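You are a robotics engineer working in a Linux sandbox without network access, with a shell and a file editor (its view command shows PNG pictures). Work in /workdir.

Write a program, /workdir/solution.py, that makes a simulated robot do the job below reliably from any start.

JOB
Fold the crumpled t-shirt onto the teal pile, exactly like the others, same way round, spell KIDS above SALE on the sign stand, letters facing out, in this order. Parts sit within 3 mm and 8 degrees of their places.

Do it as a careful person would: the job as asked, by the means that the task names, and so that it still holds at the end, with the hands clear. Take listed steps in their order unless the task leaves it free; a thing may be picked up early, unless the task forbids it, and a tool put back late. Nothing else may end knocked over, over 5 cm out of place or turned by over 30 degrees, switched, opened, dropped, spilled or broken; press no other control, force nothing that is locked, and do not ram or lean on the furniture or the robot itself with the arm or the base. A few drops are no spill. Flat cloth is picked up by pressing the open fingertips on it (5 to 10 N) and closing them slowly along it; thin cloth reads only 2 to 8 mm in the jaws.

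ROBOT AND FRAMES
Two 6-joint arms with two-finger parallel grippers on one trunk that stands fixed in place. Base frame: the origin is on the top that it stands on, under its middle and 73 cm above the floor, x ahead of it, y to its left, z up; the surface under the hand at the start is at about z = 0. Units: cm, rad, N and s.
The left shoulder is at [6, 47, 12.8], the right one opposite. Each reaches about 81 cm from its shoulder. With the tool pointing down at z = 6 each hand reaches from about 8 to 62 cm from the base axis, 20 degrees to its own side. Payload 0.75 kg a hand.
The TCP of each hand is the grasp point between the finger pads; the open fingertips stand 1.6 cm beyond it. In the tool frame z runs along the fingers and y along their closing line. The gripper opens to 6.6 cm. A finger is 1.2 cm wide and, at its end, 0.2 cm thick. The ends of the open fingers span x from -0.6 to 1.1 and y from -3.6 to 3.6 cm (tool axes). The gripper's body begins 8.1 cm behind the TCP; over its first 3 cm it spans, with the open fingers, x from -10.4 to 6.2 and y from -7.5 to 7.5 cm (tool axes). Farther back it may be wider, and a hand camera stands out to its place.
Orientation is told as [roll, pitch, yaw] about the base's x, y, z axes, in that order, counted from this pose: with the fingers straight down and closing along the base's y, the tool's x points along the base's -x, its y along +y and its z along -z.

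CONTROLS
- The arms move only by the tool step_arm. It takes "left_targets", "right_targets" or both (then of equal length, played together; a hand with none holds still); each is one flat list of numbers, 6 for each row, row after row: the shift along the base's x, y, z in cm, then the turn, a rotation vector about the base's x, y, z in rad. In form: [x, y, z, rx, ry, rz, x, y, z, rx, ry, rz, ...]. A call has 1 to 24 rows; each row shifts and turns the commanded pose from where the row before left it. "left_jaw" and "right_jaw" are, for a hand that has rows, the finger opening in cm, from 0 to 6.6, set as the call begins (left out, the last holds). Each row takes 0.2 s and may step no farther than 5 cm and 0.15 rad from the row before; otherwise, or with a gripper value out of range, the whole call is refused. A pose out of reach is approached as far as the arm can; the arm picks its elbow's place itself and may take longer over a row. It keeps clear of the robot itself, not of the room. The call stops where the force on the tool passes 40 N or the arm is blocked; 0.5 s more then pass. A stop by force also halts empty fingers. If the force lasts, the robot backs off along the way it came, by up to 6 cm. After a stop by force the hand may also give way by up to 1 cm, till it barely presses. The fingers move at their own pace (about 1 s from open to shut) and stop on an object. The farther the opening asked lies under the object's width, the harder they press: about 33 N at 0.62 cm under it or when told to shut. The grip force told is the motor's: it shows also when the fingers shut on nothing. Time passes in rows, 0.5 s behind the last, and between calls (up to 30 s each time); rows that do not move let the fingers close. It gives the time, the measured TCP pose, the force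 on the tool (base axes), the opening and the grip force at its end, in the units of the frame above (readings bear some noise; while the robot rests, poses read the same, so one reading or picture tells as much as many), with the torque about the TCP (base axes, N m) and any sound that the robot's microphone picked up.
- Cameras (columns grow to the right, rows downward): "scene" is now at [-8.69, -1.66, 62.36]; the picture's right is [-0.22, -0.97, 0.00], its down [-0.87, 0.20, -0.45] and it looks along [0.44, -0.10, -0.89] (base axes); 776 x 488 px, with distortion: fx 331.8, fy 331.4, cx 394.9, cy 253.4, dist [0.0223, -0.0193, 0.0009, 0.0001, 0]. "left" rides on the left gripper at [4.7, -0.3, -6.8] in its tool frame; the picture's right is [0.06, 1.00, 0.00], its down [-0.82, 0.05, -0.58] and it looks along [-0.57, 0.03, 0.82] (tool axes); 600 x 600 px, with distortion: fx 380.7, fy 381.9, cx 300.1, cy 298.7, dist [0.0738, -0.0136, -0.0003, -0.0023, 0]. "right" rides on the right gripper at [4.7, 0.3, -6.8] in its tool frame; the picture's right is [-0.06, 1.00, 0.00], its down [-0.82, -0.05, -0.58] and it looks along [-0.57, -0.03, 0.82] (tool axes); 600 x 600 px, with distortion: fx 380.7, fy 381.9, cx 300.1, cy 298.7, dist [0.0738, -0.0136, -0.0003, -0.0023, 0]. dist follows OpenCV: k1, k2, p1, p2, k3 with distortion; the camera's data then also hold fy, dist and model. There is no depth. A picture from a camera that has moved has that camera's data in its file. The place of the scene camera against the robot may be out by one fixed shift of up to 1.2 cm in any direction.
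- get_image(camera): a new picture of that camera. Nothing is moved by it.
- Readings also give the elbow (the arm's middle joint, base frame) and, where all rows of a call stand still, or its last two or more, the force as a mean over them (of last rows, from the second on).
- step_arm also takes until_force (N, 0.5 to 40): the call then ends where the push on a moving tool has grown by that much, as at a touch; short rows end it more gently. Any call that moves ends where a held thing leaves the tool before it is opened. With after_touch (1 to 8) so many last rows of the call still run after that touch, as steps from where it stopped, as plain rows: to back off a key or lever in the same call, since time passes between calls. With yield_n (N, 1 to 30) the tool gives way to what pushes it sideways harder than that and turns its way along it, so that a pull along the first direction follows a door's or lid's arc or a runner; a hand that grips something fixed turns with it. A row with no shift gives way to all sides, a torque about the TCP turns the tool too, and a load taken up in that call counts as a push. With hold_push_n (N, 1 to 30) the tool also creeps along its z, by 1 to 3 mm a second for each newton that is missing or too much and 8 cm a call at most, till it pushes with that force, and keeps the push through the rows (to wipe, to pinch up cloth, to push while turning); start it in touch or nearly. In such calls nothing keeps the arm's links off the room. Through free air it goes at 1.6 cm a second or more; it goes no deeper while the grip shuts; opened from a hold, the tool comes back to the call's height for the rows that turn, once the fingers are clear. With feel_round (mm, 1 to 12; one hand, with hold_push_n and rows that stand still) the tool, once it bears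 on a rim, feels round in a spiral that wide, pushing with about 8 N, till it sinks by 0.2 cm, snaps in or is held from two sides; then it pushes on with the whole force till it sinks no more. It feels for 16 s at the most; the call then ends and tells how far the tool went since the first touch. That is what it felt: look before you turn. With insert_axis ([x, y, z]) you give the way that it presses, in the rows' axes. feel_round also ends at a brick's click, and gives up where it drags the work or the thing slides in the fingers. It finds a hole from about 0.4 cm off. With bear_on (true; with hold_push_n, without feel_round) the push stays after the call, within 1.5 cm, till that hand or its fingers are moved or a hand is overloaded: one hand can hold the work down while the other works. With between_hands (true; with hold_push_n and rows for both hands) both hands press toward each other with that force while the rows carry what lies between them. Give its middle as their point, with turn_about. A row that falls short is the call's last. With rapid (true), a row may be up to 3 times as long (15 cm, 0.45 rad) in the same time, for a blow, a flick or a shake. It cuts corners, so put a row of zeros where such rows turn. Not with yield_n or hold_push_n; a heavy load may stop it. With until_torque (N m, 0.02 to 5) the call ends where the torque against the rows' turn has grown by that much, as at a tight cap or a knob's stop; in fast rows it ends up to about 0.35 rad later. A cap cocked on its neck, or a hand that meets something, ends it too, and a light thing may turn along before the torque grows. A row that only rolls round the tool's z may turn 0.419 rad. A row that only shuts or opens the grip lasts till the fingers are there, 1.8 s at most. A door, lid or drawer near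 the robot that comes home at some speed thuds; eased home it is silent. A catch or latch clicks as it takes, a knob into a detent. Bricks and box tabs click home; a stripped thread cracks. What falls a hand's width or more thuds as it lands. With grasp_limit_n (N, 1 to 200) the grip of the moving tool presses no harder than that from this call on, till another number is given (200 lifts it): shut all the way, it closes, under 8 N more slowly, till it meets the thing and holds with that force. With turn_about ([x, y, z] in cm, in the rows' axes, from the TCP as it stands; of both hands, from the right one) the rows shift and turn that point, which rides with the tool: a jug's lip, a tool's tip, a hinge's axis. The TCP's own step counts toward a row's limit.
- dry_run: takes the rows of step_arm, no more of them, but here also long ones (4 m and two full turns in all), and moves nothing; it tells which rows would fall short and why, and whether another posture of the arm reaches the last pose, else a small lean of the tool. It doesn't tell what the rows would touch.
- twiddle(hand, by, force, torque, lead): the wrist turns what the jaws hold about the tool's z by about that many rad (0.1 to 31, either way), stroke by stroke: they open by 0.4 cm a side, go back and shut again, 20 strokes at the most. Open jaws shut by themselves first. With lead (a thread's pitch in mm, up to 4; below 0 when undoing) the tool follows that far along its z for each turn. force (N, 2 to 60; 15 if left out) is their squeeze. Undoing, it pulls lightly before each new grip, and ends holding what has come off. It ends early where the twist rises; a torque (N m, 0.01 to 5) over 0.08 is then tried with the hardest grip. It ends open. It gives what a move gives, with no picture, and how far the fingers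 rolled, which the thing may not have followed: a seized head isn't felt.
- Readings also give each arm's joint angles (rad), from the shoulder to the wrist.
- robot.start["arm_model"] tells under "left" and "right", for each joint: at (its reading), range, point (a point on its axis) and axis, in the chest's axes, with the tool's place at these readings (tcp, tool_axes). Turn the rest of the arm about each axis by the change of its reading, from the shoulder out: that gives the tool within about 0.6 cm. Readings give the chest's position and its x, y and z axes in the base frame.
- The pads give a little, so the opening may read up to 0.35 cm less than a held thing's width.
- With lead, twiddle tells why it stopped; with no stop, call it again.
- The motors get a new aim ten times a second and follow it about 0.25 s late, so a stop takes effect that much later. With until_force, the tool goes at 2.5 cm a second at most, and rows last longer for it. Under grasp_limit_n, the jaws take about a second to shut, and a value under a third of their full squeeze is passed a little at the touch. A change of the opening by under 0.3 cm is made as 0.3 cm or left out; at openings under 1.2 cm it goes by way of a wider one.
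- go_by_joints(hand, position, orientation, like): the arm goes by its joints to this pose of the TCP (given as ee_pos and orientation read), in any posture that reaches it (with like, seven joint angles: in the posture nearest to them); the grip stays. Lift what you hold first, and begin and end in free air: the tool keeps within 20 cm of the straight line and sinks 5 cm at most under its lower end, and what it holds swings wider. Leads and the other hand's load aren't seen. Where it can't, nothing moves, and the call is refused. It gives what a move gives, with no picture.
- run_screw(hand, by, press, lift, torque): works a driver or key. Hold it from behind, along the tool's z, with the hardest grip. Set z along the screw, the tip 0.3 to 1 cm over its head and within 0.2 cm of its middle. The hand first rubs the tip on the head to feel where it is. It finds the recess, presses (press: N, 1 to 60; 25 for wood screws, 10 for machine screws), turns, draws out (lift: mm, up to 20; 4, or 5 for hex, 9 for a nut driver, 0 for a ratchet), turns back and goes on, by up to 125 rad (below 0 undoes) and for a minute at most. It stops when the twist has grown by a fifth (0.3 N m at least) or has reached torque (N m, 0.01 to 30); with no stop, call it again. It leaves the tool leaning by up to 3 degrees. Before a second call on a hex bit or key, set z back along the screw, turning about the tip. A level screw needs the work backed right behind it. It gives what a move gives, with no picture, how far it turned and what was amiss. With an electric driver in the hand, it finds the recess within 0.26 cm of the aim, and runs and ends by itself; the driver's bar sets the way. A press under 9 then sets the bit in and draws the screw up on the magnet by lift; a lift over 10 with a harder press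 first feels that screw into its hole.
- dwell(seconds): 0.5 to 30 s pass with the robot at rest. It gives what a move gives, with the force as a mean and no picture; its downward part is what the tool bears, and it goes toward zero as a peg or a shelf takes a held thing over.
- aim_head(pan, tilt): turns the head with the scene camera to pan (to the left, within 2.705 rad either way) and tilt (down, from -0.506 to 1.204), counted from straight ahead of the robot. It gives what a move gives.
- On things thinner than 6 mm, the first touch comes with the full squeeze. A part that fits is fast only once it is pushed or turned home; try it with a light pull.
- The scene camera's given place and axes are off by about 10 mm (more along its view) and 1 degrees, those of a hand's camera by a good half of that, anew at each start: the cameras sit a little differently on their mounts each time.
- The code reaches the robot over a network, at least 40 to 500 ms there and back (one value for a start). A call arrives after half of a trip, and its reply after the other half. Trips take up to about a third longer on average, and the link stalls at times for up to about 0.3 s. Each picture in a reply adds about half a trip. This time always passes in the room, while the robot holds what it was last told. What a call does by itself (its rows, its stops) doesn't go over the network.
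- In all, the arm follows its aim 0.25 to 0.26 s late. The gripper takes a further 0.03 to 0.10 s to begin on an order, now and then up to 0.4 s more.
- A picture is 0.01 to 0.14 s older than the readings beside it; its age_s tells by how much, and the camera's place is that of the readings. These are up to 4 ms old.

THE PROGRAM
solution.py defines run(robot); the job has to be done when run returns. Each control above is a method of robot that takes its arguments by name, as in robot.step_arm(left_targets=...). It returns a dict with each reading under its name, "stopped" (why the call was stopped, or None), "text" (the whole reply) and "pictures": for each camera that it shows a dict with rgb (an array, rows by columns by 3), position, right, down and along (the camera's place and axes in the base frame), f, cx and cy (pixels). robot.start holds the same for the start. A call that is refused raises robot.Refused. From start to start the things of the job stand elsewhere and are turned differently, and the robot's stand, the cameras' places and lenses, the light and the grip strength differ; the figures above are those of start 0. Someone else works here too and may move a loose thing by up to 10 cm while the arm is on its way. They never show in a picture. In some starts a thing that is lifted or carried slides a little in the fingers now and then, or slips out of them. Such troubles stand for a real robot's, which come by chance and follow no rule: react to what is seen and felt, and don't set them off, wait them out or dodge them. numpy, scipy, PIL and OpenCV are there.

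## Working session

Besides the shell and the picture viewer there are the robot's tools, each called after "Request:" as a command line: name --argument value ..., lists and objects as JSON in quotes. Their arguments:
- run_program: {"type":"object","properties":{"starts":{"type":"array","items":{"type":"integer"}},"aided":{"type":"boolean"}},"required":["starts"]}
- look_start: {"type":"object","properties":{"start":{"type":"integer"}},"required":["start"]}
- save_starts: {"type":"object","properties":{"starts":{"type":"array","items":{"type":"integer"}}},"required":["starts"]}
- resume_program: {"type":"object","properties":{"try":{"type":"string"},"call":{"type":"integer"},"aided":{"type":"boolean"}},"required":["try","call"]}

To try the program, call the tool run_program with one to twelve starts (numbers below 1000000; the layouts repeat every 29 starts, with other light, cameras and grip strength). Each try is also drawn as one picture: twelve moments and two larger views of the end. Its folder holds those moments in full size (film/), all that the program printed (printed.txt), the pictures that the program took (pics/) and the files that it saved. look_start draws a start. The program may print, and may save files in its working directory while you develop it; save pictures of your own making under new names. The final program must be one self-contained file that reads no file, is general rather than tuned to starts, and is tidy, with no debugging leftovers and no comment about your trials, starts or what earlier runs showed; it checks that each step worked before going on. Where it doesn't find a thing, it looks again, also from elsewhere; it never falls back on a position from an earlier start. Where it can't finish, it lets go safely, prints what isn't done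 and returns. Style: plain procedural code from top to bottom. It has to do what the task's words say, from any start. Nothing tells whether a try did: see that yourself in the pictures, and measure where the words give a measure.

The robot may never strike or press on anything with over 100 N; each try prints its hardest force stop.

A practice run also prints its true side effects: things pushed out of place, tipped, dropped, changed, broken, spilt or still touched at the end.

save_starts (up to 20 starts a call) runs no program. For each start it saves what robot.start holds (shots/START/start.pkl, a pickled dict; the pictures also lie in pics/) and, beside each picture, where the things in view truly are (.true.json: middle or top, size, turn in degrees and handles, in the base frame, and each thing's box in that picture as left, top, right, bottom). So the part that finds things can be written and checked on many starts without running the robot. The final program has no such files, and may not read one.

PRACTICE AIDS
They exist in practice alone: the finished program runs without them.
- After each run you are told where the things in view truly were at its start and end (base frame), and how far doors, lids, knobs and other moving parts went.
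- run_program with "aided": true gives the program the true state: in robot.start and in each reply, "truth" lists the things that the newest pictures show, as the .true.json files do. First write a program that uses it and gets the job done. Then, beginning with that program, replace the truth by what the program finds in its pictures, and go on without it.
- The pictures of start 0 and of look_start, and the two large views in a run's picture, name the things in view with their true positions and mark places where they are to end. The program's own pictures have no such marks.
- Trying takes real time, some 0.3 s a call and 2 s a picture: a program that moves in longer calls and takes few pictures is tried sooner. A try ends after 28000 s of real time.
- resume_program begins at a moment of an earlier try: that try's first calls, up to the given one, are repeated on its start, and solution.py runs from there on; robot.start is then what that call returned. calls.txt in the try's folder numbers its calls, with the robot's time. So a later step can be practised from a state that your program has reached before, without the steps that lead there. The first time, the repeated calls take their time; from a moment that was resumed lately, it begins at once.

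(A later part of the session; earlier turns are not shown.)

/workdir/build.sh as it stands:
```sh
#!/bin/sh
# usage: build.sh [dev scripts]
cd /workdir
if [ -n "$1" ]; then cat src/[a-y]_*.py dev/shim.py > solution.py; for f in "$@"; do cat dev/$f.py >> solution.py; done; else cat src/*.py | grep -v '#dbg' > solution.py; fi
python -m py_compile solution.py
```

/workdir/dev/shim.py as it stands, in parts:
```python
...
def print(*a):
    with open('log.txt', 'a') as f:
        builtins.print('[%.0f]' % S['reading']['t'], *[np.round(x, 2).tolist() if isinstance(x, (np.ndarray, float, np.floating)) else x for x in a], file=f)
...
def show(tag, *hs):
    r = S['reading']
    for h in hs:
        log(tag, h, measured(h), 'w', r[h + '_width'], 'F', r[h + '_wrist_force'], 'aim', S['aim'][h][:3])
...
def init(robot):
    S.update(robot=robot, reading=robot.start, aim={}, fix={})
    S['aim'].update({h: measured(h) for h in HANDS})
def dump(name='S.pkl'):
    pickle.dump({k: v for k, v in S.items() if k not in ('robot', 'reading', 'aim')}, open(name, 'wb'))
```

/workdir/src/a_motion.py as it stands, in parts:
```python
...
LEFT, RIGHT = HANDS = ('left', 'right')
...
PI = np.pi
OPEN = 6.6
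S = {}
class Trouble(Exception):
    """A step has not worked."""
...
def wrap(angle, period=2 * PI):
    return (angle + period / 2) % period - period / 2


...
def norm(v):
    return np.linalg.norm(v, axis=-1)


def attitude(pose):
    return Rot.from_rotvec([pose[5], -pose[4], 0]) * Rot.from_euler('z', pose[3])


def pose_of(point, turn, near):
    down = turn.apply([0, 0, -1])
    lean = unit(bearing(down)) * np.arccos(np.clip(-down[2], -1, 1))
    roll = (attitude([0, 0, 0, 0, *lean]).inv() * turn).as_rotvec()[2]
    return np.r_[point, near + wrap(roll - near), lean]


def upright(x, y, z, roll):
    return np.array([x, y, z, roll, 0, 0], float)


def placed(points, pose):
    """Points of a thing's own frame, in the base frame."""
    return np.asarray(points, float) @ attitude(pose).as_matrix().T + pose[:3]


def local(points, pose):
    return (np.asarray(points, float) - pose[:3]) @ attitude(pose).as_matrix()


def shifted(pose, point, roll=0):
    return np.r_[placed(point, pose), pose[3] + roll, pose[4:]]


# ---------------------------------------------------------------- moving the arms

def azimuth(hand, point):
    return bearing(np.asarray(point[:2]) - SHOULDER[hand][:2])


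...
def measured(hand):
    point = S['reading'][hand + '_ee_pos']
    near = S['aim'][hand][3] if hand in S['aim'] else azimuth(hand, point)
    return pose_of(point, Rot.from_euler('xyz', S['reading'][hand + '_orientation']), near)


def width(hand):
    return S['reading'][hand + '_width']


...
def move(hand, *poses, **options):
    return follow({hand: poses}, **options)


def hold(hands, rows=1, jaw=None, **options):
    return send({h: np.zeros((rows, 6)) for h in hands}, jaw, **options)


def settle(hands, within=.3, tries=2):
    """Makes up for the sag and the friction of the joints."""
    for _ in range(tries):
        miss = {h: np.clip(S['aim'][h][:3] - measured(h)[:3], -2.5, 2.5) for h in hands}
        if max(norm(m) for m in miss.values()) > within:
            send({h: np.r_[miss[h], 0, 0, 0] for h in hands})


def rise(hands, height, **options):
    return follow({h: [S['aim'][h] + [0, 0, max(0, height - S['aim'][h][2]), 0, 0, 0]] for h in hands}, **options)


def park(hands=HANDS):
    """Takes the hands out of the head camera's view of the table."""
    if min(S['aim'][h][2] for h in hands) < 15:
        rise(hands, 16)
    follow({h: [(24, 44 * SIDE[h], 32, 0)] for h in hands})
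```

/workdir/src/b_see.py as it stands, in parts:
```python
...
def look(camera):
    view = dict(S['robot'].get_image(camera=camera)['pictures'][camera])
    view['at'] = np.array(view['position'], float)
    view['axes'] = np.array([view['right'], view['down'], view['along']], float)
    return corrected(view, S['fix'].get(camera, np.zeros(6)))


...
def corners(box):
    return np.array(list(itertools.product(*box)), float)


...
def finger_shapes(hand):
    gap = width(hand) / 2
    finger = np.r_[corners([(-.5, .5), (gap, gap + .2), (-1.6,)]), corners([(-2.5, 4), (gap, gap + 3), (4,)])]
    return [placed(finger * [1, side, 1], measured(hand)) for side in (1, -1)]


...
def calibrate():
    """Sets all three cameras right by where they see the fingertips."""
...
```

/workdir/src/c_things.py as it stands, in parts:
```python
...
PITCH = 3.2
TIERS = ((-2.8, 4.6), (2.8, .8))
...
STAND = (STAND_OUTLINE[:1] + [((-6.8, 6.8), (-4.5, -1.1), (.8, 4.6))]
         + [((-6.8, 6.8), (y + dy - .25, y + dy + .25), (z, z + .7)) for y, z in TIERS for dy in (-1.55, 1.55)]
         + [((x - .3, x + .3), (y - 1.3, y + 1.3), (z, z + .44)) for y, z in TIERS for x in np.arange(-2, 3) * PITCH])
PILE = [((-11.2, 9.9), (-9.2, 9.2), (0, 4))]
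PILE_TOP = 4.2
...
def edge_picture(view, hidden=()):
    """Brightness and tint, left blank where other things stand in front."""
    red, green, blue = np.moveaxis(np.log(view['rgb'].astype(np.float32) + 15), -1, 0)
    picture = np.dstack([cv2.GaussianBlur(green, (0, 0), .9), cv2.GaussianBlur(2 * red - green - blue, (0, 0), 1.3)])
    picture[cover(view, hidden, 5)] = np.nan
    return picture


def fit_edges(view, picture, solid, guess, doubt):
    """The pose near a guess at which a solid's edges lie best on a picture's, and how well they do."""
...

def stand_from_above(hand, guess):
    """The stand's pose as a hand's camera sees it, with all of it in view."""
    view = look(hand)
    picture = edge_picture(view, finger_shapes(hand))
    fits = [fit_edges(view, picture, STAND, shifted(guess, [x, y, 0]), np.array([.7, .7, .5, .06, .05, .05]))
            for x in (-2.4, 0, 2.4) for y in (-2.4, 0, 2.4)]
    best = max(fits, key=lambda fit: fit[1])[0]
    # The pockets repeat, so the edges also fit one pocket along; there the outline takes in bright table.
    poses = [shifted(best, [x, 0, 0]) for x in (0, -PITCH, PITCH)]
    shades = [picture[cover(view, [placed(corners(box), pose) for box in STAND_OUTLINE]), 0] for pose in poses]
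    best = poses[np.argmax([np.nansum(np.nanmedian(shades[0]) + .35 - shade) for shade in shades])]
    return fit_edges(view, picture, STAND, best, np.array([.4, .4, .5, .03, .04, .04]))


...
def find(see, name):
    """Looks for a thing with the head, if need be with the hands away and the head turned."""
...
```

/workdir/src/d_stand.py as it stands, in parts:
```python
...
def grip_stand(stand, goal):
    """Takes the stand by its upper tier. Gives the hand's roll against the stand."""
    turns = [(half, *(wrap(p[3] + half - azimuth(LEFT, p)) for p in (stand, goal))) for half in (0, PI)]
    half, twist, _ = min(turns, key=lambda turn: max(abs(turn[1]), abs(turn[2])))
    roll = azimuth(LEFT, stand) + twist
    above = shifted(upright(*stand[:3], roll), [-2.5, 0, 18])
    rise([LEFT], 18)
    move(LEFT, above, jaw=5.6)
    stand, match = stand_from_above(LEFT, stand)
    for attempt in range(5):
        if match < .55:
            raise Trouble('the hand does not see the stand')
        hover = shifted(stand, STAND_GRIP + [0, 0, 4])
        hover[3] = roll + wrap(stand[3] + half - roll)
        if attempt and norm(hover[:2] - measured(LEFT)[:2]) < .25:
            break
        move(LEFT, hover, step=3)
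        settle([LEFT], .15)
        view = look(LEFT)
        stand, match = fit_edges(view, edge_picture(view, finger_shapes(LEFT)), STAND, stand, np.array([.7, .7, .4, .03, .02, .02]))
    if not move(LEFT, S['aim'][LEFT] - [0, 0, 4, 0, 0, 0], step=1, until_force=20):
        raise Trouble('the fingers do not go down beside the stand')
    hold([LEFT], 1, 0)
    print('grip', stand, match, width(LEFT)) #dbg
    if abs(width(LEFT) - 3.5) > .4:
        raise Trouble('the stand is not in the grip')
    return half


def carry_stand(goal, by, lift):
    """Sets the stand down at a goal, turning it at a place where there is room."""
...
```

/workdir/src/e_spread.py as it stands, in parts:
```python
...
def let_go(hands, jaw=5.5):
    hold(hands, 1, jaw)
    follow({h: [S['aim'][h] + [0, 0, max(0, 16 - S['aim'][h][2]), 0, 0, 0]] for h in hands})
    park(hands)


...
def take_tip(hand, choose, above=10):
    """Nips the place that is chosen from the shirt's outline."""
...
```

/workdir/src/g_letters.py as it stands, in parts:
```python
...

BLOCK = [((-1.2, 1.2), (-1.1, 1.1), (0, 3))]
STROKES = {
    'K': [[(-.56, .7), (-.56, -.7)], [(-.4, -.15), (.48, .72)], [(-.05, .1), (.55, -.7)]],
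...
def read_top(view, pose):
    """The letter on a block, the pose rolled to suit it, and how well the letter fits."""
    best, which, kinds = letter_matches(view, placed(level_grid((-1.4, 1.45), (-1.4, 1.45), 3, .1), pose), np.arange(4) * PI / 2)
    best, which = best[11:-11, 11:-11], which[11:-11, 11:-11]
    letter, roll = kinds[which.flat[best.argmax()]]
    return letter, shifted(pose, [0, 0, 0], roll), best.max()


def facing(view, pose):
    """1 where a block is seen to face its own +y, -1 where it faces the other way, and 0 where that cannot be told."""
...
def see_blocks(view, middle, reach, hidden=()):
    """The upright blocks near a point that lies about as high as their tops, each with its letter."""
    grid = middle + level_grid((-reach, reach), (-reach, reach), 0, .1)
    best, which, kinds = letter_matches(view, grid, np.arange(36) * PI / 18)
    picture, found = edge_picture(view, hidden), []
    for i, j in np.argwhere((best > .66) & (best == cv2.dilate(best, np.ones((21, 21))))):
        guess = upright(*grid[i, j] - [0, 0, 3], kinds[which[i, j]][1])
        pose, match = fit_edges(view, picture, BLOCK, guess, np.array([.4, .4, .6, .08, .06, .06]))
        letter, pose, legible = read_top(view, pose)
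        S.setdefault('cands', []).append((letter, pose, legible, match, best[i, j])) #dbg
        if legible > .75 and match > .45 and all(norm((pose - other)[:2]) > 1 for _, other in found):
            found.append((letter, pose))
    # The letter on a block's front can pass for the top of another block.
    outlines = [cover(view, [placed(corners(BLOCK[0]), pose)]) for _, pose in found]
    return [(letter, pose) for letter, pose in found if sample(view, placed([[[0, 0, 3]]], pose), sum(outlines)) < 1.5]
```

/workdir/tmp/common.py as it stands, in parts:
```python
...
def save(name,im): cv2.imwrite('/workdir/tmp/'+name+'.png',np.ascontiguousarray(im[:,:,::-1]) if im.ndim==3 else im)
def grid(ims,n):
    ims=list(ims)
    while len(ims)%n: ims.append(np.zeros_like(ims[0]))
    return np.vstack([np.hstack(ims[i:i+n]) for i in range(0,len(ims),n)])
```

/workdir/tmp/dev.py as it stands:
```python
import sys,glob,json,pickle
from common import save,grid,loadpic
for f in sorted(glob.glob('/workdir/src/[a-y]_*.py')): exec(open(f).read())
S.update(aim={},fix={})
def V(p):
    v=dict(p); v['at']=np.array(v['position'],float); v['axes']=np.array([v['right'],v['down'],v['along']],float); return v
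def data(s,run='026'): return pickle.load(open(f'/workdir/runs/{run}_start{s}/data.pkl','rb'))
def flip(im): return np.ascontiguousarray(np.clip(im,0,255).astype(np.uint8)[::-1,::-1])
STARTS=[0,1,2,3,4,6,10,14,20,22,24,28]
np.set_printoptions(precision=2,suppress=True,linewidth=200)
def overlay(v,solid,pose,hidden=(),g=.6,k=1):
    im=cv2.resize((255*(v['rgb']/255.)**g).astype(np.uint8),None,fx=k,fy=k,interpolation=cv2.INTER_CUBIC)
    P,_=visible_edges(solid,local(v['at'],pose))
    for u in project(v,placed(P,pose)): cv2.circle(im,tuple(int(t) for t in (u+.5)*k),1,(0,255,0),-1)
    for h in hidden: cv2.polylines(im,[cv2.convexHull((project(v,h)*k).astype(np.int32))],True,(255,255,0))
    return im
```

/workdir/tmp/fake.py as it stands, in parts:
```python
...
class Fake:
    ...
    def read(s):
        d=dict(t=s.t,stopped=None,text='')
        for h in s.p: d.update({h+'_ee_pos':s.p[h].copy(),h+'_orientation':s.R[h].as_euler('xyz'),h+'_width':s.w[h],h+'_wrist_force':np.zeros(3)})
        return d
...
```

View /workdir/tmp/m.png

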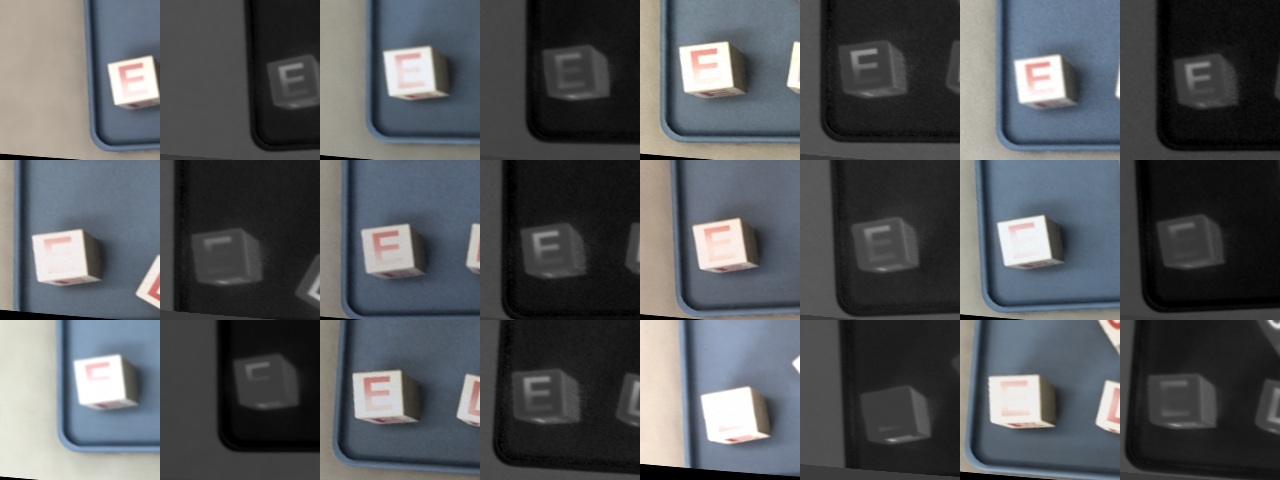

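```bash
cd /workdir && python - <<'E'
s=open('src/g_letters.py').read()
s=s.replace("legible > .75 and match > .45","legible > .82 and match > .45")
s=s.replace("        S.setdefault('cands', []).append((letter, pose, legible, match, best[i, j])) #dbg\n","        S.get('cands', []).append((letter, pose, legible, match, best[i, j])) #dbg\n")
s=s.replace("BLOCK = [((-1.2, 1.2), (-1.1, 1.1), (0, 3))]\n","")
open('src/g_letters.py','w').write(s)

s=open('src/a_motion.py').read()
s=s.replace('''

# ---------------------------------------------------------------- moving the arms''','''

def carried(pose, old, new):
    """Where a thing gets to when it rides on another that goes from an old pose to a new one."""
    turn = attitude(new) * attitude(old).inv() * attitude(pose)
    return pose_of(placed(local(pose[:3], old), new), turn, pose[3] + new[3] - old[3])


# ---------------------------------------------------------------- moving the arms''',1)
open('src/a_motion.py','w').write(s)

s=open('src/c_things.py').read()
s=s.replace('''PILE = [((-11.2''','''POCKETS = [np.array([x * PITCH, y, z]) for y, z in TIERS for x in (1.5, .5, -.5, -1.5)]
BLOCK = [((-1.2, 1.2), (-1.1, 1.1), (0, 3))]
PILE = [((-11.2''')
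s=s.replace('''def stand_from_above(hand, guess):''','''def sign():
    """The stand as a solid, with the blocks that have been set in it."""
    return STAND + [BLOCK[0] + pocket[:, None] for pocket in POCKETS[:S['set']]]


def stand_from_above(hand, guess):''')
s=s.replace("fit_edges(view, picture, STAND, shifted","fit_edges(view, picture, sign(), shifted").replace("fit_edges(view, picture, STAND, best","fit_edges(view, picture, sign(), best")
open('src/c_things.py','w').write(s)
s=open('src/d_stand.py').read()
s=s.replace("finger_shapes(LEFT)), STAND, stand","finger_shapes(LEFT)), sign(), stand")
open('src/d_stand.py','w').write(s)
s=open('dev/shim.py').read()
s=s.replace("aim={}, fix={})","aim={}, fix={}, set=0)")
open('dev/shim.py','w').write(s)
E
sed -i 's/S.update(aim={},fix={})/S.update(aim={},fix={},set=0)/' tmp/dev.py
cat > src/h_sign.py <<'E'


# ---------------------------------------------------------------- spelling the sign

WORDS = 'KIDS' 'SALE'
STAND_AT_HAND = upright(28.5, -3, 0, PI / 2)
BLOCK_GRIP = np.array([0, 0, 3.3])
LOOKOUTS = ((-6, 0), (-15, -4), (-3, 8), (-4, -7), (-14, 5), (-15, -10), (-5, 17), (-15, 15), (-24, -2))


def find_block(letter):
    """Looks over the tray and round it from one place after another, till a letter and its facing are sure."""
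    for offset in LOOKOUTS:
        if letter in S['blocks']:
            break
        spot = S['tray'].mean(0) + offset
        rise([RIGHT], 14)
        move(RIGHT, (*spot, 17, 0), jaw=OPEN)
        view = look(RIGHT)
        for seen, pose in see_blocks(view, np.r_[spot + [4, 0], 3.3], 14, finger_shapes(RIGHT)):
            way = facing(view, pose) if seen in 'SI' else 1
            print('see', seen, pose, way, S.get('ink') if seen in 'SI' else '') #dbg
            if way:
                S['blocks'].setdefault(seen, shifted(pose, [0, 0, 0], PI * (way < 0)))
    if letter not in S['blocks']:
        raise Trouble('cannot find the letter ' + letter)
    return S['blocks'].pop(letter)


def wrist_roll(pose):
    """The pose with its roll counted so that the right wrist can take it."""
    way = azimuth(RIGHT, pose)
    return np.r_[pose[:3], way + wrap(pose[3] - way), pose[4:]]


def pick_block(letter, block):
    """Takes a block by its front and back. Gives its pose in the hand."""
    half = PI * (abs(wrap(block[3] - azimuth(RIGHT, block))) > 2.6)
    rise([RIGHT], 14)
    move(RIGHT, wrist_roll(shifted(upright(*block[:4]), BLOCK_GRIP + [0, 0, 9], half)), jaw=3.6)
    view = look(RIGHT)
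    picture = edge_picture(view, finger_shapes(RIGHT))
    fits = [fit_edges(view, picture, BLOCK, shifted(block, [x, y, 0]), np.array([.5, .5, .6, .08, .05, .05]))
            for x in (-1.3, 0, 1.3) for y in (-1.3, 0, 1.3)]
    print('first', max(fits, key=lambda fit: fit[1])[0] - block) #dbg
    block, match = max(fits, key=lambda fit: fit[1])
    for attempt in range(5):
        seen, rolled, legible = read_top(view, block)
        print('hover', block, match, seen, legible, local(measured(RIGHT)[:3], block)) #dbg
        if match < .5 or legible > .82 and (seen != letter or abs(wrap(rolled[3] - block[3], PI if seen in 'SI' else 2 * PI)) > 1):
            raise Trouble('the block is not where it was')
        if norm(local(measured(RIGHT)[:3], block) - BLOCK_GRIP - [0, 0, 2.6]) < .3:
            break
        move(RIGHT, wrist_roll(shifted(block, BLOCK_GRIP + [0, 0, 2.6], half)), step=3)
        settle([RIGHT], .2)
        view = look(RIGHT)
        block, match = fit_edges(view, edge_picture(view, finger_shapes(RIGHT)), BLOCK, block, np.array([.4, .4, .4, .04, .03, .03]))
    S['aim'][RIGHT][:3] = measured(RIGHT)[:3]
    if not move(RIGHT, S['aim'][RIGHT] + np.r_[BLOCK_GRIP - local(measured(RIGHT)[:3], block) * [0, 0, 1], 0, 0, 0], step=1):
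        raise Trouble('the fingers do not go down beside the block')
    settle([RIGHT], .25)
    hold([RIGHT], 1, 0)
    show('grip', RIGHT) #dbg
    if abs(width(RIGHT) - 2.1) > .35:
        raise Trouble('the block is not in the grip')
    rise([RIGHT], 13, step=2.5)
    return upright(*-BLOCK_GRIP, -half)


def held_block(view, held):
    """The pose of the block in the hand, which may have shifted in the fingers."""
    hand = measured(RIGHT)
    if width(RIGHT) < 1.7:
        raise Trouble('the block has slipped out')
    block, match = fit_edges(view, edge_picture(view), BLOCK, carried(held, np.zeros(6), hand), np.array([.3, .3, .4, .02, .06, .06]))
    print('held', carried(block, hand, np.zeros(6)), match) #dbg
    if match < .45:
        raise Trouble('the block does not sit straight in the hand')
    return carried(block, hand, np.zeros(6))


def aim_block(held, pocket, doubt):
    """Looks at the held block and the stand together. Gives the block's pose in the hand and from its pocket."""
    view = look(RIGHT)
    held = held_block(view, held)
    block = carried(held, np.zeros(6), measured(RIGHT))
    picture = edge_picture(view, finger_shapes(RIGHT) + [placed(corners(BLOCK[0]), block)])
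    S['stand'], match = fit_edges(view, picture, sign(), S['stand'], doubt * np.array([1, 1, 1, .07, .06, .06]))
    off = carried(block, shifted(S['stand'], pocket), np.zeros(6))
    print('aim', off, match, S['stand']) #dbg
    if match < .45:
        raise Trouble('the hand does not see the stand')
    return held, off


def bring_block(held, pocket, height, **options):
    """Moves the held block to a height over its pocket, the hand's sag allowed for."""
    goal = wrist_roll(carried(np.zeros(6), held, shifted(S['stand'], pocket + [0, 0, height])))
    S['aim'][RIGHT] = measured(RIGHT)
    return move(RIGHT, goal, **options)


def set_block(held, pocket):
    """Stands the held block in a pocket and lets go."""
    bring_block(held, pocket, 11 - pocket[2])
    bring_block(held, pocket, 3.5)
    held, off = aim_block(held, pocket, .7)
    for _ in range(8):
        lined_up = abs(off[0]) < .16 and abs(off[1]) < .11 and abs(wrap(off[3])) < .04 and off[2] < 1.7
        if off[2] < .35 and norm(off[:2]) < .4:
            break
        bring_block(held, pocket, 0 if lined_up else 1.2, step=1)
        settle([RIGHT], .08, 3)
        held, off = aim_block(held, pocket, .3)
    else:
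        raise Trouble('the block does not go into its pocket')
    hold([RIGHT], 1, 3)
    rise([RIGHT], 14, step=2)


def spell():
    S['stand'] = carry_stand(STAND_AT_HAND, (22, 10), 5.5)
    rise([RIGHT], 18)
    move(RIGHT, wrist_roll(shifted(S['stand'], [-2.5, 0, 18])), jaw=OPEN)
    S['stand'], match = stand_from_above(RIGHT, S['stand'])
    print('stand', S['stand'], match) #dbg
    S['blocks'] = {}
    for letter, pocket in zip(WORDS, POCKETS):
        for _ in range(4):
            try:
                print('LETTER', letter) #dbg
                set_block(pick_block(letter, find_block(letter)), pocket)
                break
            except Trouble as trouble:
                print(trouble)
                S['blocks'].clear()
                if 1.7 < width(RIGHT) < 2.6:
                    raise
        else:
            raise Trouble('the letter %s is not set' % letter)
        S['set'] += 1
E
cat > dev/k1.py <<'E'

def run(robot):
    init(robot)
    calibrate()
    S['pile'] = find(see_pile, 'the pile')
    S['tray'] = find(see_tray, 'the tray')
    home = find(see_stand, 'the stand')
    dump()
    global STAND_AT_HAND
    try:
        spell()
        park()
        look('scene')
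    except (Trouble, Late) as t:
        print('TROUBLE', repr(t))
    dump()
E
grep -n "shirt\|teal t-shirt" runs/026_start0/log.txt | head -3; python - <<'E'
import json,glob
for s in range(29):
    f=glob.glob(f'/workdir/shots/{s}/pics/*scene*.true.json')
    T=json.load(open(f[0])); T=T if isinstance(T,list) else T.get('things',T)
    print(s,[(t['name'][:6],t['centre'][:2],t.get('yaw')) for t in T if t['name'] in('teal t-shirt','sign stand')], [int(t['yaw']) for t in T if t['name']=='letter block' and abs(t['yaw']+90)>15])
E
```

```text
0 [('teal t', [30.2, 1.9], None), ('sign s', [34.4, 29.4], 163.0)] [-26]
1 [('teal t', [30.2, -3.1], None), ('sign s', [37.5, 26.5], -90.0)] [-10, 168]
2 [('teal t', [32.8, -4.9], None), ('sign s', [36.2, 26.0], -88.0)] [-72, -35, 96]
3 [('teal t', [32.8, -4.9], None), ('sign s', [36.2, 25.8], -87.0)] [-61]
4 [('teal t', [32.8, -9.9], None), ('sign s', [35.6, 16.6], 31.0)] [22, -132, -120]
5 [('teal t', [30.2, 1.9], None), ('sign s', [37.5, 30.7], -96.0)] [96]
6 [('teal t', [32.8, -9.9], None), ('sign s', [33.5, 22.6], -178.0)] [51]
7 [('teal t', [30.2, -8.1], None), ('sign s', [31.8, 18.2], -34.0)] [80, -174]
8 [('teal t', [30.2, -3.1], None), ('sign s', [37.5, 26.5], -90.0)] [103]
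9 [('teal t', [30.2, -3.1], None), ('sign s', [32.6, 25.3], -70.0)] [43]
10 [('teal t', [30.2, 1.9], None), ('sign s', [35.3, 30.7], -79.0)] [48, -23]
11 [('teal t', [30.2, 1.9], None), ('sign s', [37.8, 27.8], 92.0)] [-73, 84]
12 [('teal t', [30.2, 1.9], None), ('sign s', [36.2, 28.7], 173.0)] [-10]
13 [('teal t', [30.2, -3.1], None), ('sign s', [34.5, 23.2], -134.0)] [-114]
14 [('teal t', [30.2, 1.9], None), ('sign s', [33.4, 31.4], -91.0)] [-107]
15 [('teal t', [32.8, -4.9], None), ('sign s', [34.7, 24.8], -9.0)] [-32, -174, -110]
16 [('teal t', [32.8, -9.9], None), ('sign s', [32.7, 20.8], -10.0)] [115, 44]
17 [('teal t', [30.2, 1.9], None), ('sign s', [37.5, 31.5], -90.0)] [2]
18 [('teal t', [30.2, -8.1], None), ('sign s', [34.7, 16.5], 3.0)] [32]
19 [('teal t', [30.2, 1.9], None), ('sign s', [36.5, 28.6], 110.0)] [39]
20 [('teal t', [27.8, -4.9], None), ('sign s', [32.5, 26.5], -90.0)] [123]
21 [('teal t', [30.2, 1.9], None), ('sign s', [37.5, 31.5], -90.0)] [20]
22 [('teal t', [30.2, 1.9], None), ('sign s', [34.1, 31.1], -95.0)] [100]
23 [('teal t', [30.2, 1.9], None), ('sign s', [32.2, 29.9], -16.0)] [-130]
24 [('teal t', [32.8, -9.9], None), ('sign s', [35.5, 20.9], -5.0)] [129]
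25 [('teal t', [30.2, 1.9], None), ('sign s', [39.6, 25.2], -4.0)] [-5]
26 [('teal t', [32.8, -9.9], None), ('sign s', [33.2, 17.3], -117.0)] [-146, 122]
27 [('teal t', [30.2, 1.9], None), ('sign s', [35.5, 27.9], 146.0)] []
28 [('teal t', [30.2, -8.1], None), ('sign s', [33.4, 18.8], -150.0)] [37, 63, -142]
```

```bash
cd /workdir && sed -i 's/STAND_AT_HAND = upright(28.5, -3, 0, PI \/ 2)/STAND_AT_HAND = upright(26, -3.5, 0, PI \/ 2)/; s/carry_stand(STAND_AT_HAND, (22, 10), 5.5)/carry_stand(STAND_AT_HAND, (26, 6), 3)/' src/h_sign.py && cat > dev/k1.py <<'E'

def clear_shirt():
    take_tip(LEFT, lambda cells, size: cells.mean(0), above=14)
    x, y = S['aim'][LEFT][:2]
    move(LEFT, (x, y, 40), (58, 6, 36), (58, 6, 9))
    let_go([LEFT])


def run(robot):
    init(robot)
    calibrate()
    S['pile'] = find(see_pile, 'the pile')
    S['tray'] = find(see_tray, 'the tray')
    S['home'] = find(see_stand, 'the stand')
    dump()
    try:
        clear_shirt()
        S['until'] = UNTIL
        spell()
        park()
        look('scene')
    except (Trouble, Late) as t:
        print('TROUBLE', repr(t))
    dump()
UNTIL = 130
E
./build.sh k1
```

```text
(no output)
```

Request:
run_program --starts '[3,4,28]' --aided true

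```text
start 3: the program ran to its end; ended at 131 s after 108 calls; force stops 0; side effects: sign kids is still touched; picture: runs/056_start3/film.png
truly, at the start (base frame, cm): teal t-shirt middle [32.8, -4.9, 3.0], its own corners (two of the hem, then the upper outer ends) [[32.0, 2.2, 0.2], [32.6, -3.3, 0.1], [22.6, -8.5, 0.1], [40.3, 1.1, 0.1]], the middle of its top edge [30.1, -13.6, 0.4], 20% lying open; sign stand middle [36.2, 25.8, 2.7], turned -87.0 degrees; letter block middle [39.9, -35.4, 2.0], turned -87.0 degrees; letter block middle [33.1, -40.6, 2.0], turned -87.0 degrees; letter block middle [39.9, -45.8, 2.0], turned -99.0 degrees; letter block middle [33.1, -30.2, 2.0], turned -83.0 degrees; letter block middle [27.8, -43.1, 1.5], turned -61.0 degrees; letter block middle [39.9, -40.6, 2.0], turned -83.0 degrees; letter block middle [33.1, -35.4, 2.0], turned -99.0 degrees; letter block middle [39.9, -30.2, 2.0], turned -99.0 degrees; folded teal t-shirt middle [31.9, 46.6, 3.1], turned -88.0 degrees; folded teal t-shirt middle [32.3, 46.3, 1.0], turned -89.0 degrees; letter tray middle [36.5, -38.0, 0.6], turned -90.0 degrees; sorting tub middle [56.5, 42.0, 3.0], turned -90.0 degrees; orange shorts middle [56.7, -42.9, 3.6], its own corners (two of the hem, then the upper outer ends) [[61.5, -46.9, 0.5], [59.5, -35.9, 0.5], [61.8, -34.2, 3.0], [65.8, -47.2, 0.9]], the middle of its top edge [57.5, -34.4, 4.9], 19% lying open; sorting tub middle [56.5, -42.0, 3.0], turned -90.0 degrees
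truly, at the end (base frame, cm): teal t-shirt middle [59.1, 7.0, 3.2], its own corners (two of the hem, then the upper outer ends) [[56.2, 9.8, 0.1], [59.3, 8.8, 1.8], [58.5, 0.5, 0.1], [61.8, 11.1, 0.1]], the middle of its top edge [63.4, 1.5, 0.2], 17% lying open; sign stand middle [27.2, -2.7, 2.7], turned -87.0 degrees; letter block middle [39.9, -35.4, 2.0], turned -87.0 degrees; letter block middle [33.1, -40.6, 2.0], turned -87.0 degrees; letter block middle [39.9, -45.8, 2.0], turned -99.0 degrees; letter block middle [33.1, -30.2, 2.0], turned -83.0 degrees; letter block middle [29.8, 2.3, 6.1], turned -87.0 degrees; letter block middle [30.0, -0.9, 8.2], turned -87.0 degrees; letter block middle [33.1, -35.4, 2.0], turned -99.0 degrees; letter block middle [39.9, -30.2, 2.0], turned -99.0 degrees; folded teal t-shirt middle [31.9, 46.6, 3.1], turned -88.0 degrees; folded teal t-shirt middle [32.3, 46.3, 1.0], turned -89.0 degrees; letter tray middle [36.5, -38.0, 0.6], turned -90.0 degrees; sorting tub middle [56.5, 42.0, 3.0], turned -90.0 degrees

start 4: the program ran to its end; ended at 99 s after 63 calls; force stops 0; side effects: none; picture: runs/056_start4/film.png
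truly, at the start (base frame, cm): teal t-shirt middle [32.8, -9.9, 3.0], its own corners (two of the hem, then the upper outer ends) [[32.0, -2.8, 0.2], [32.6, -8.3, 0.1], [22.6, -13.5, 0.1], [40.3, -3.9, 0.1]], the middle of its top edge [30.1, -18.6, 0.4], 20% lying open; sign stand middle [35.6, 16.6, 2.7], turned 31.0 degrees; letter block middle [39.9, -40.4, 2.0], turned -87.0 degrees; letter block middle [33.1, -45.6, 2.0], turned -87.0 degrees; letter block middle [39.9, -50.8, 2.0], turned -99.0 degrees; letter block middle [33.1, -35.2, 2.0], turned -83.0 degrees; letter block middle [24.9, -48.5, 1.5], turned 22.0 degrees; letter block middle [37.1, -45.5, 2.0], turned -132.0 degrees; letter block middle [31.6, -40.3, 2.0], turned -120.0 degrees; letter block middle [39.9, -35.2, 2.0], turned -99.0 degrees; folded teal t-shirt middle [32.0, 41.8, 3.1], turned -89.0 degrees; folded teal t-shirt middle [32.3, 41.4, 1.0], turned -90.0 degrees; letter tray middle [36.5, -43.0, 0.6], turned -90.0 degrees; sorting tub middle [59.9, 34.8, 3.0], turned -92.0 degrees; orange shorts middle [56.7, -47.9, 3.6], its own corners (two of the hem, then the upper outer ends) [[61.5, -51.9, 0.5], [59.5, -40.9, 0.5], [61.8, -39.2, 3.0], [65.8, -52.2, 0.9]], the middle of its top edge [57.5, -39.4, 4.9], 19% lying open; sorting tub middle [56.5, -47.0, 3.0], turned -90.0 degrees
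truly, at the end (base frame, cm): teal t-shirt middle [59.2, 7.5, 3.4], its own corners (two of the hem, then the upper outer ends) [[54.6, 11.9, 1.0], [59.0, 10.5, 3.1], [57.6, 3.9, 0.1], [55.9, 11.8, 0.1]], the middle of its top edge [60.6, 4.3, 0.5], 16% lying open; sign stand middle [25.3, -3.8, 2.7], turned -91.0 degrees; letter block middle [39.9, -40.4, 2.0], turned -87.0 degrees; letter block middle [33.1, -45.6, 2.0], turned -87.0 degrees; letter block middle [39.9, -50.8, 2.0], turned -99.0 degrees; letter block middle [33.1, -35.2, 2.0], turned -83.0 degrees; letter block middle [24.9, -48.5, 1.5], turned 22.0 degrees; letter block middle [37.1, -45.5, 2.0], turned -132.0 degrees; letter block middle [31.6, -40.3, 2.0], turned -120.0 degrees; letter block middle [39.9, -35.2, 2.0], turned -99.0 degrees; folded teal t-shirt middle [32.0, 41.8, 3.1], turned -89.0 degrees; folded teal t-shirt middle [32.3, 41.4, 1.0], turned -90.0 degrees; letter tray middle [36.5, -43.0, 0.6], turned -90.0 degrees; orange shorts middle [56.7, -47.9, 3.6], its own corners (two of the hem, then the upper outer ends) [[61.5, -51.9, 0.5], [59.5, -40.9, 0.5], [61.8, -39.2, 3.0], [65.8, -52.2, 0.9]], the middle of its top edge [57.5, -39.4, 4.9], 19% lying open; sorting tub middle [56.5, -47.0, 3.0], turned -90.0 degrees

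start 28: the program ran to its end; ended at 131 s after 118 calls; force stops 0; side effects: sign kids is still touched; sign kids does not stay where it was left; picture: runs/056_start28/film.png
truly, at the start (base frame, cm): teal t-shirt middle [30.2, -8.1, 3.0], its own corners (two of the hem, then the upper outer ends) [[31.0, -15.2, 0.2], [30.4, -9.7, 0.1], [40.4, -4.5, 0.1], [22.7, -14.1, 0.1]], the middle of its top edge [32.9, 0.6, 0.4], 20% lying open; sign stand middle [33.4, 18.8, 2.7], turned -150.0 degrees; letter block middle [37.6, -39.9, 2.0], turned 37.0 degrees; letter block middle [35.9, -44.8, 2.0], turned 63.0 degrees; letter block middle [39.9, -50.8, 2.0], turned -99.0 degrees; letter block middle [33.1, -35.2, 2.0], turned -83.0 degrees; letter block middle [24.8, -49.8, 1.5], turned -142.0 degrees; letter block middle [39.9, -45.6, 2.0], turned -83.0 degrees; letter block middle [33.1, -40.4, 2.0], turned -99.0 degrees; letter block middle [39.9, -35.2, 2.0], turned -99.0 degrees; folded teal t-shirt middle [33.2, 40.6, 3.1], turned -92.0 degrees; folded teal t-shirt middle [33.4, 39.9, 1.0], turned -93.0 degrees; sorting tub middle [60.1, 34.8, 3.0], turned -94.0 degrees; letter tray middle [36.5, -43.0, 0.6], turned -90.0 degrees; orange shorts middle [56.7, -47.9, 3.6], its own corners (two of the hem, then the upper outer ends) [[61.5, -51.9, 0.5], [59.5, -40.9, 0.5], [61.8, -39.2, 3.0], [65.8, -52.2, 0.9]], the middle of its top edge [57.5, -39.4, 4.9], 19% lying open; sorting tub middle [56.5, -47.0, 3.0], turned -90.0 degrees
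truly, at the end (base frame, cm): teal t-shirt middle [55.6, 5.0, 3.4], its own corners (two of the hem, then the upper outer ends) [[62.2, -1.9, 0.2], [58.1, 1.4, 2.4], [60.9, 8.7, 0.1], [48.6, -2.6, 0.1]], the middle of its top edge [54.5, 12.2, 0.1], 18% lying open; sign stand middle [26.0, -4.1, 2.7], turned -91.0 degrees; letter block middle [37.6, -39.9, 2.0], turned 37.0 degrees; letter block middle [35.9, -44.8, 2.0], turned 63.0 degrees; letter block middle [33.1, -35.2, 2.0], turned -83.0 degrees; letter block middle [28.8, 0.6, 6.1], turned -91.0 degrees; letter block middle [28.8, -2.6, 7.5], turned -91.0 degrees; letter block middle [33.1, -40.4, 2.0], turned -99.0 degrees; letter block middle [39.9, -35.2, 2.0], turned -99.0 degrees; folded teal t-shirt middle [33.2, 40.6, 3.1], turned -92.0 degrees; folded teal t-shirt middle [33.4, 39.9, 1.0], turned -93.0 degrees; letter tray middle [36.5, -43.0, 0.6], turned -90.0 degrees
```

```bash
cd /workdir; cut -c1-170 runs/056_start3/log.txt | tail -n +3
```

```text
[54] grip [35.86, 23.72, 0.42, 1.6, 0.01, -0.12] 0.82 3.58
[72] stand [27.58, -2.45, -0.22, 1.63, 0.0, -0.02] 0.87
[72] LETTER K
[77] see K [28.16, -43.48, -0.2, 2.09, -0.0, -0.02] 1 
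[77] see D [33.45, -35.58, 0.05, 1.45, 0.02, 0.05] 1 
[77] see E [33.38, -30.48, 0.04, 1.71, 0.01, -0.0] 1 
[77] see A [33.4, -40.94, 0.33, 1.6, 0.01, -0.01] 1 
[77] see I [40.17, -40.88, 0.32, 1.7, 0.02, -0.0] 1.0 (np.float64(0.5775270915031437), np.float64(0.4353516353660701))
[77] see S [40.07, -30.49, 0.27, 1.43, 0.02, 0.01] 1.0 (np.float64(0.22825256824493412), np.float64(0.39432098961557654))
[77] see S [40.08, -35.69, 0.41, 1.67, 0.02, 0.0] 1.0 (np.float64(0.26019894599914595), np.float64(0.4519623631263121))
[83] first [-0.48, 0.52, -0.16, -0.01, 0.0, 0.0]
[83] hover [27.68, -42.96, -0.36, 2.08, 0.0, -0.02] 0.87 K 0.95 [-0.82, -0.06, 12.54]
[85] hover [27.71, -42.7, -0.44, 2.09, -0.0, -0.02] 0.86 K 0.9 [-0.28, 0.2, 5.93]
[88] hover [27.73, -42.72, -0.47, 2.09, -0.01, -0.03] 0.87 K 0.87 [0.05, 0.13, 5.94]
[92] grip right [27.56, -42.55, 2.68, 2.09, -0.02, -0.02] w 2.1 F [1.7, 0.5, 5.9] aim [27.63, -42.56, 2.83]
[97] held [-0.15, -0.13, -2.98, 0.0, -0.01, -0.0] 0.82
[97] aim [-0.23, -0.41, 3.68, -0.0, -0.0, -0.01] 0.83 [27.59, -2.29, -0.0, 1.63, 0.0, -0.02]
[101] held [-0.19, -0.19, -2.92, 0.0, -0.0, -0.01] 0.92
[101] aim [0.15, -0.07, 1.7, -0.0, 0.0, -0.01] 0.79 [27.58, -2.55, -0.0, 1.63, 0.0, -0.02]
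[105] held [-0.18, -0.2, -2.92, 0.0, -0.0, -0.01] 0.93
[105] aim [-0.03, -0.01, 1.63, 0.0, 0.0, 0.0] 0.8 [27.59, -2.54, -0.05, 1.63, 0.0, -0.02]
[108] held [-0.23, -0.18, -2.95, 0.0, -0.01, -0.01] 0.91
[108] aim [0.02, -0.07, -0.08, 0.0, 0.0, -0.01] 0.77 [27.56, -2.51, -0.05, 1.63, 0.0, -0.02]
[112] LETTER I
[116] first [-0.26, 0.44, -0.13, 0.0, -0.01, -0.02]
[116] hover [39.91, -40.43, 0.19, 1.7, 0.0, -0.02] 0.86 I 0.97 [-0.8, -0.37, 12.13]
[118] hover [39.97, -40.23, 0.09, 1.7, -0.0, -0.03] 0.91 I 0.88 [-0.13, 0.23, 5.97]
[120] grip right [39.64, -40.19, 3.3, 1.7, 0.0, 0.0] w 2.1 F [1.2, 1.0, 5.3] aim [39.78, -40.2, 3.39]
[125] held [0.02, -0.14, -3.49, 0.01, 0.02, 0.01] 0.75
[125] aim [0.1, -0.43, 3.19, 0.01, 0.01, 0.02] 0.83 [27.62, -2.73, 0.0, 1.62, 0.01, -0.02]
[129] held [0.03, -0.14, -3.5, 0.01, 0.03, 0.01] 0.9
[129] aim [-0.15, 0.09, 1.76, -0.01, 0.01, -0.01] 0.82 [27.55, -2.59, -0.1, 1.63, -0.0, -0.03]
[130] TROUBLE Late()
```

```bash
cd /workdir && for s in 4 28; do cut -c1-150 runs/056_start$s/log.txt | tail -n +3 | grep -v "see [ADEL]"; done; ls runs/056_start4/pics | grep right | tr '\n' ' '; cat tmp/raw.py
```

```text
[68] grip [36.33, 18.03, -0.2, -2.6, -0.0, 0.06] 0.77 3.58
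[99] TROUBLE Trouble('cannot find the stand')
[54] grip [32.36, 18.49, 0.31, 0.57, -0.07, -0.05] 0.76 3.54
[71] stand [25.61, -3.26, 0.06, 1.47, -0.02, 0.03] 0.92
[71] LETTER K
[76] see S [38.3, -39.61, 0.16, 3.73, 0.01, 0.03] 0 (np.float64(0.013365445137023951), np.float64(0.13204043958592326))
[76] see I [39.86, -45.54, 0.38, 4.71, 0.03, 0.01] -1.0 (np.float64(0.291470453739167), np.float64(0.43519246841204273))
[76] see S [41.06, -35.08, 0.34, 1.34, -0.0, 0.03] 1.0 (np.float64(0.46732407093048134), np.float64(0.41338710307119675))
[79] see K [25.01, -49.05, -0.29, 0.58, 0.02, 0.02] 1 
[79] see S [39.11, -40.19, 0.25, 3.75, 0.02, 0.03] 0 (np.float64(0.009547829627990737), np.float64(0.19750988991663956))
[83] first [0.21, 0.22, -0.21, -0.01, -0.01, 0.02]
[83] hover [25.22, -48.83, -0.5, 0.57, 0.01, 0.04] 0.94 K 0.7 [0.03, 0.42, 13.0]
[85] hover [25.11, -49.15, -0.36, 0.55, 0.01, 0.03] 0.88 K 0.8 [0.24, 0.13, 5.71]
[87] hover [25.16, -49.2, -0.29, 0.55, 0.01, 0.03] 0.89 K 0.8 [-0.26, 0.25, 5.65]
[89] hover [25.2, -49.18, -0.33, 0.55, 0.02, 0.03] 0.9 K 0.77 [-0.13, 0.03, 5.94]
[92] grip right [24.85, -49.39, 2.81, 0.54, 0.02, 0.04] w 2.08 F [2.3, -1.4, 4.1] aim [24.98, -49.41, 2.96]
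[98] held [0.06, 0.07, -3.07, 0.0, -0.01, -0.01] 0.85
[98] aim [0.36, -0.57, 4.18, 0.01, -0.0, -0.02] 0.8 [25.13, -3.27, 0.1, 1.47, -0.02, 0.03]
[102] held [0.08, 0.04, -3.03, 0.0, -0.01, -0.01] 0.86
[102] aim [0.35, -0.02, 1.71, 0.01, -0.0, -0.0] 0.78 [25.17, -3.37, 0.08, 1.47, -0.02, 0.03]
[105] held [0.05, 0.05, -3.01, 0.0, -0.01, -0.01] 0.88
[105] aim [-0.0, 0.07, 1.47, 0.01, -0.02, 0.01] 0.76 [25.19, -3.43, 0.11, 1.47, -0.02, 0.03]
[109] held [0.14, 0.04, -3.02, 0.0, 0.01, -0.01] 0.85
[109] aim [0.04, 0.01, -0.12, 0.0, 0.02, 0.0] 0.73 [25.2, -3.48, 0.08, 1.46, -0.02, 0.02]
[111] LETTER I
[115] first [0.13, 0.89, -0.13, 0.02, -0.01, 0.01]
[115] hover [39.99, -44.65, 0.25, 7.87, 0.02, 0.02] 0.94 I 0.97 [-0.46, 0.11, 13.45]
[117] hover [39.8, -45.0, 0.25, 7.86, 0.01, 0.02] 0.92 I 0.94 [0.34, -0.24, 5.9]
[119] hover [39.81, -45.08, 0.32, 7.86, 0.01, 0.02] 0.96 I 0.91 [0.03, 0.23, 5.58]
[122] hover [39.84, -45.03, 0.32, 7.86, 0.01, 0.02] 0.95 I 0.96 [-0.09, -0.07, 6.11]
[125] grip right [39.84, -45.27, 3.54, 1.58, 0.01, 0.05] w 2.08 F [0.1, 0.1, 2.9] aim [39.85, -45.23, 3.61]
[130] held [-0.02, 0.09, -3.24, 0.01, -0.01, -0.0] 0.82
[130] aim [0.13, -0.2, 4.12, 0.01, -0.01, -0.01] 0.85 [25.34, -3.37, 0.13, 1.47, -0.02, 0.03]
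[131] TROUBLE Late()
000_right.json 000_right.png 014_right.json 014_right.png # usage: raw.py scale ncols x0,x1,y0,y1 RUN:start:i,j,k
import sys,glob
from dev import *
k=float(sys.argv[1]); n=int(sys.argv[2]); x0,x1,y0,y1=[int(v) for v in sys.argv[3].split(',')]; rows=[]
for a in sys.argv[4:]:
    run,s,idx=a.split(':',2)
    for i in idx.split(','):
        f=glob.glob(f'/workdir/runs/{run}_start{s}/pics/{int(i):03d}_*.png')[0]
        im=cv2.resize(cv2.imread(f)[y0:y1,x0:x1,::-1],None,fx=k,fy=k,interpolation=cv2.INTER_AREA if k<1 else cv2.INTER_CUBIC)
        cv2.putText(im,f'{s}:{i}',(2,12),0,.45,(255,255,0)); rows.append(im)
save('m',grid(rows,min(n,len(rows))))
```

```bash
cd /workdir/tmp && ls ../runs/056_start4/pics | grep png | tr '\n' ' '; echo; ls ../runs/056_start28/pics | grep png | tr '\n' ' '; python - <<'E'
from dev import *
import glob
ims=[]
f=sorted(glob.glob('/workdir/runs/056_start4/pics/*scene.png'))
ims.append(cv2.resize(cv2.imread(f[-3])[:,:,::-1][:,144:632],(420,420)))
f=sorted(glob.glob('/workdir/runs/056_start28/pics/*right.png'))
for i in (3,4,5,8,9,10,12,-1): ims.append(cv2.resize(cv2.imread(f[i])[:,:,::-1],(420,420),interpolation=cv2.INTER_AREA))
save('m',grid(ims,3))
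E
```

```text
000_left.png 000_right.png 000_scene.png 003_scene.png 005_scene.png 007_scene.png 010_scene.png 013_left.png 014_right.png 018_scene.png 019_scene.png 020_scene.png 021_scene.png 035_scene.png 038_left.png 043_left.png 048_left.png 063_scene.png 065_scene.png 068_scene.png 072_scene.png 
000_left.png 000_right.png 000_scene.png 003_scene.png 005_scene.png 007_scene.png 010_scene.png 013_left.png 014_right.png 018_scene.png 019_scene.png 020_scene.png 021_scene.png 034_scene.png 038_left.png 041_left.png 046_left.png 058_scene.png 061_right.png 065_right.png 069_right.png 072_right.png 076_right.png 080_right.png 083_right.png 092_right.png 097_right.png 103_right.png 109_right.png 115_right.png 118_right.png 122_right.png 127_right.png 135_right.png 
```

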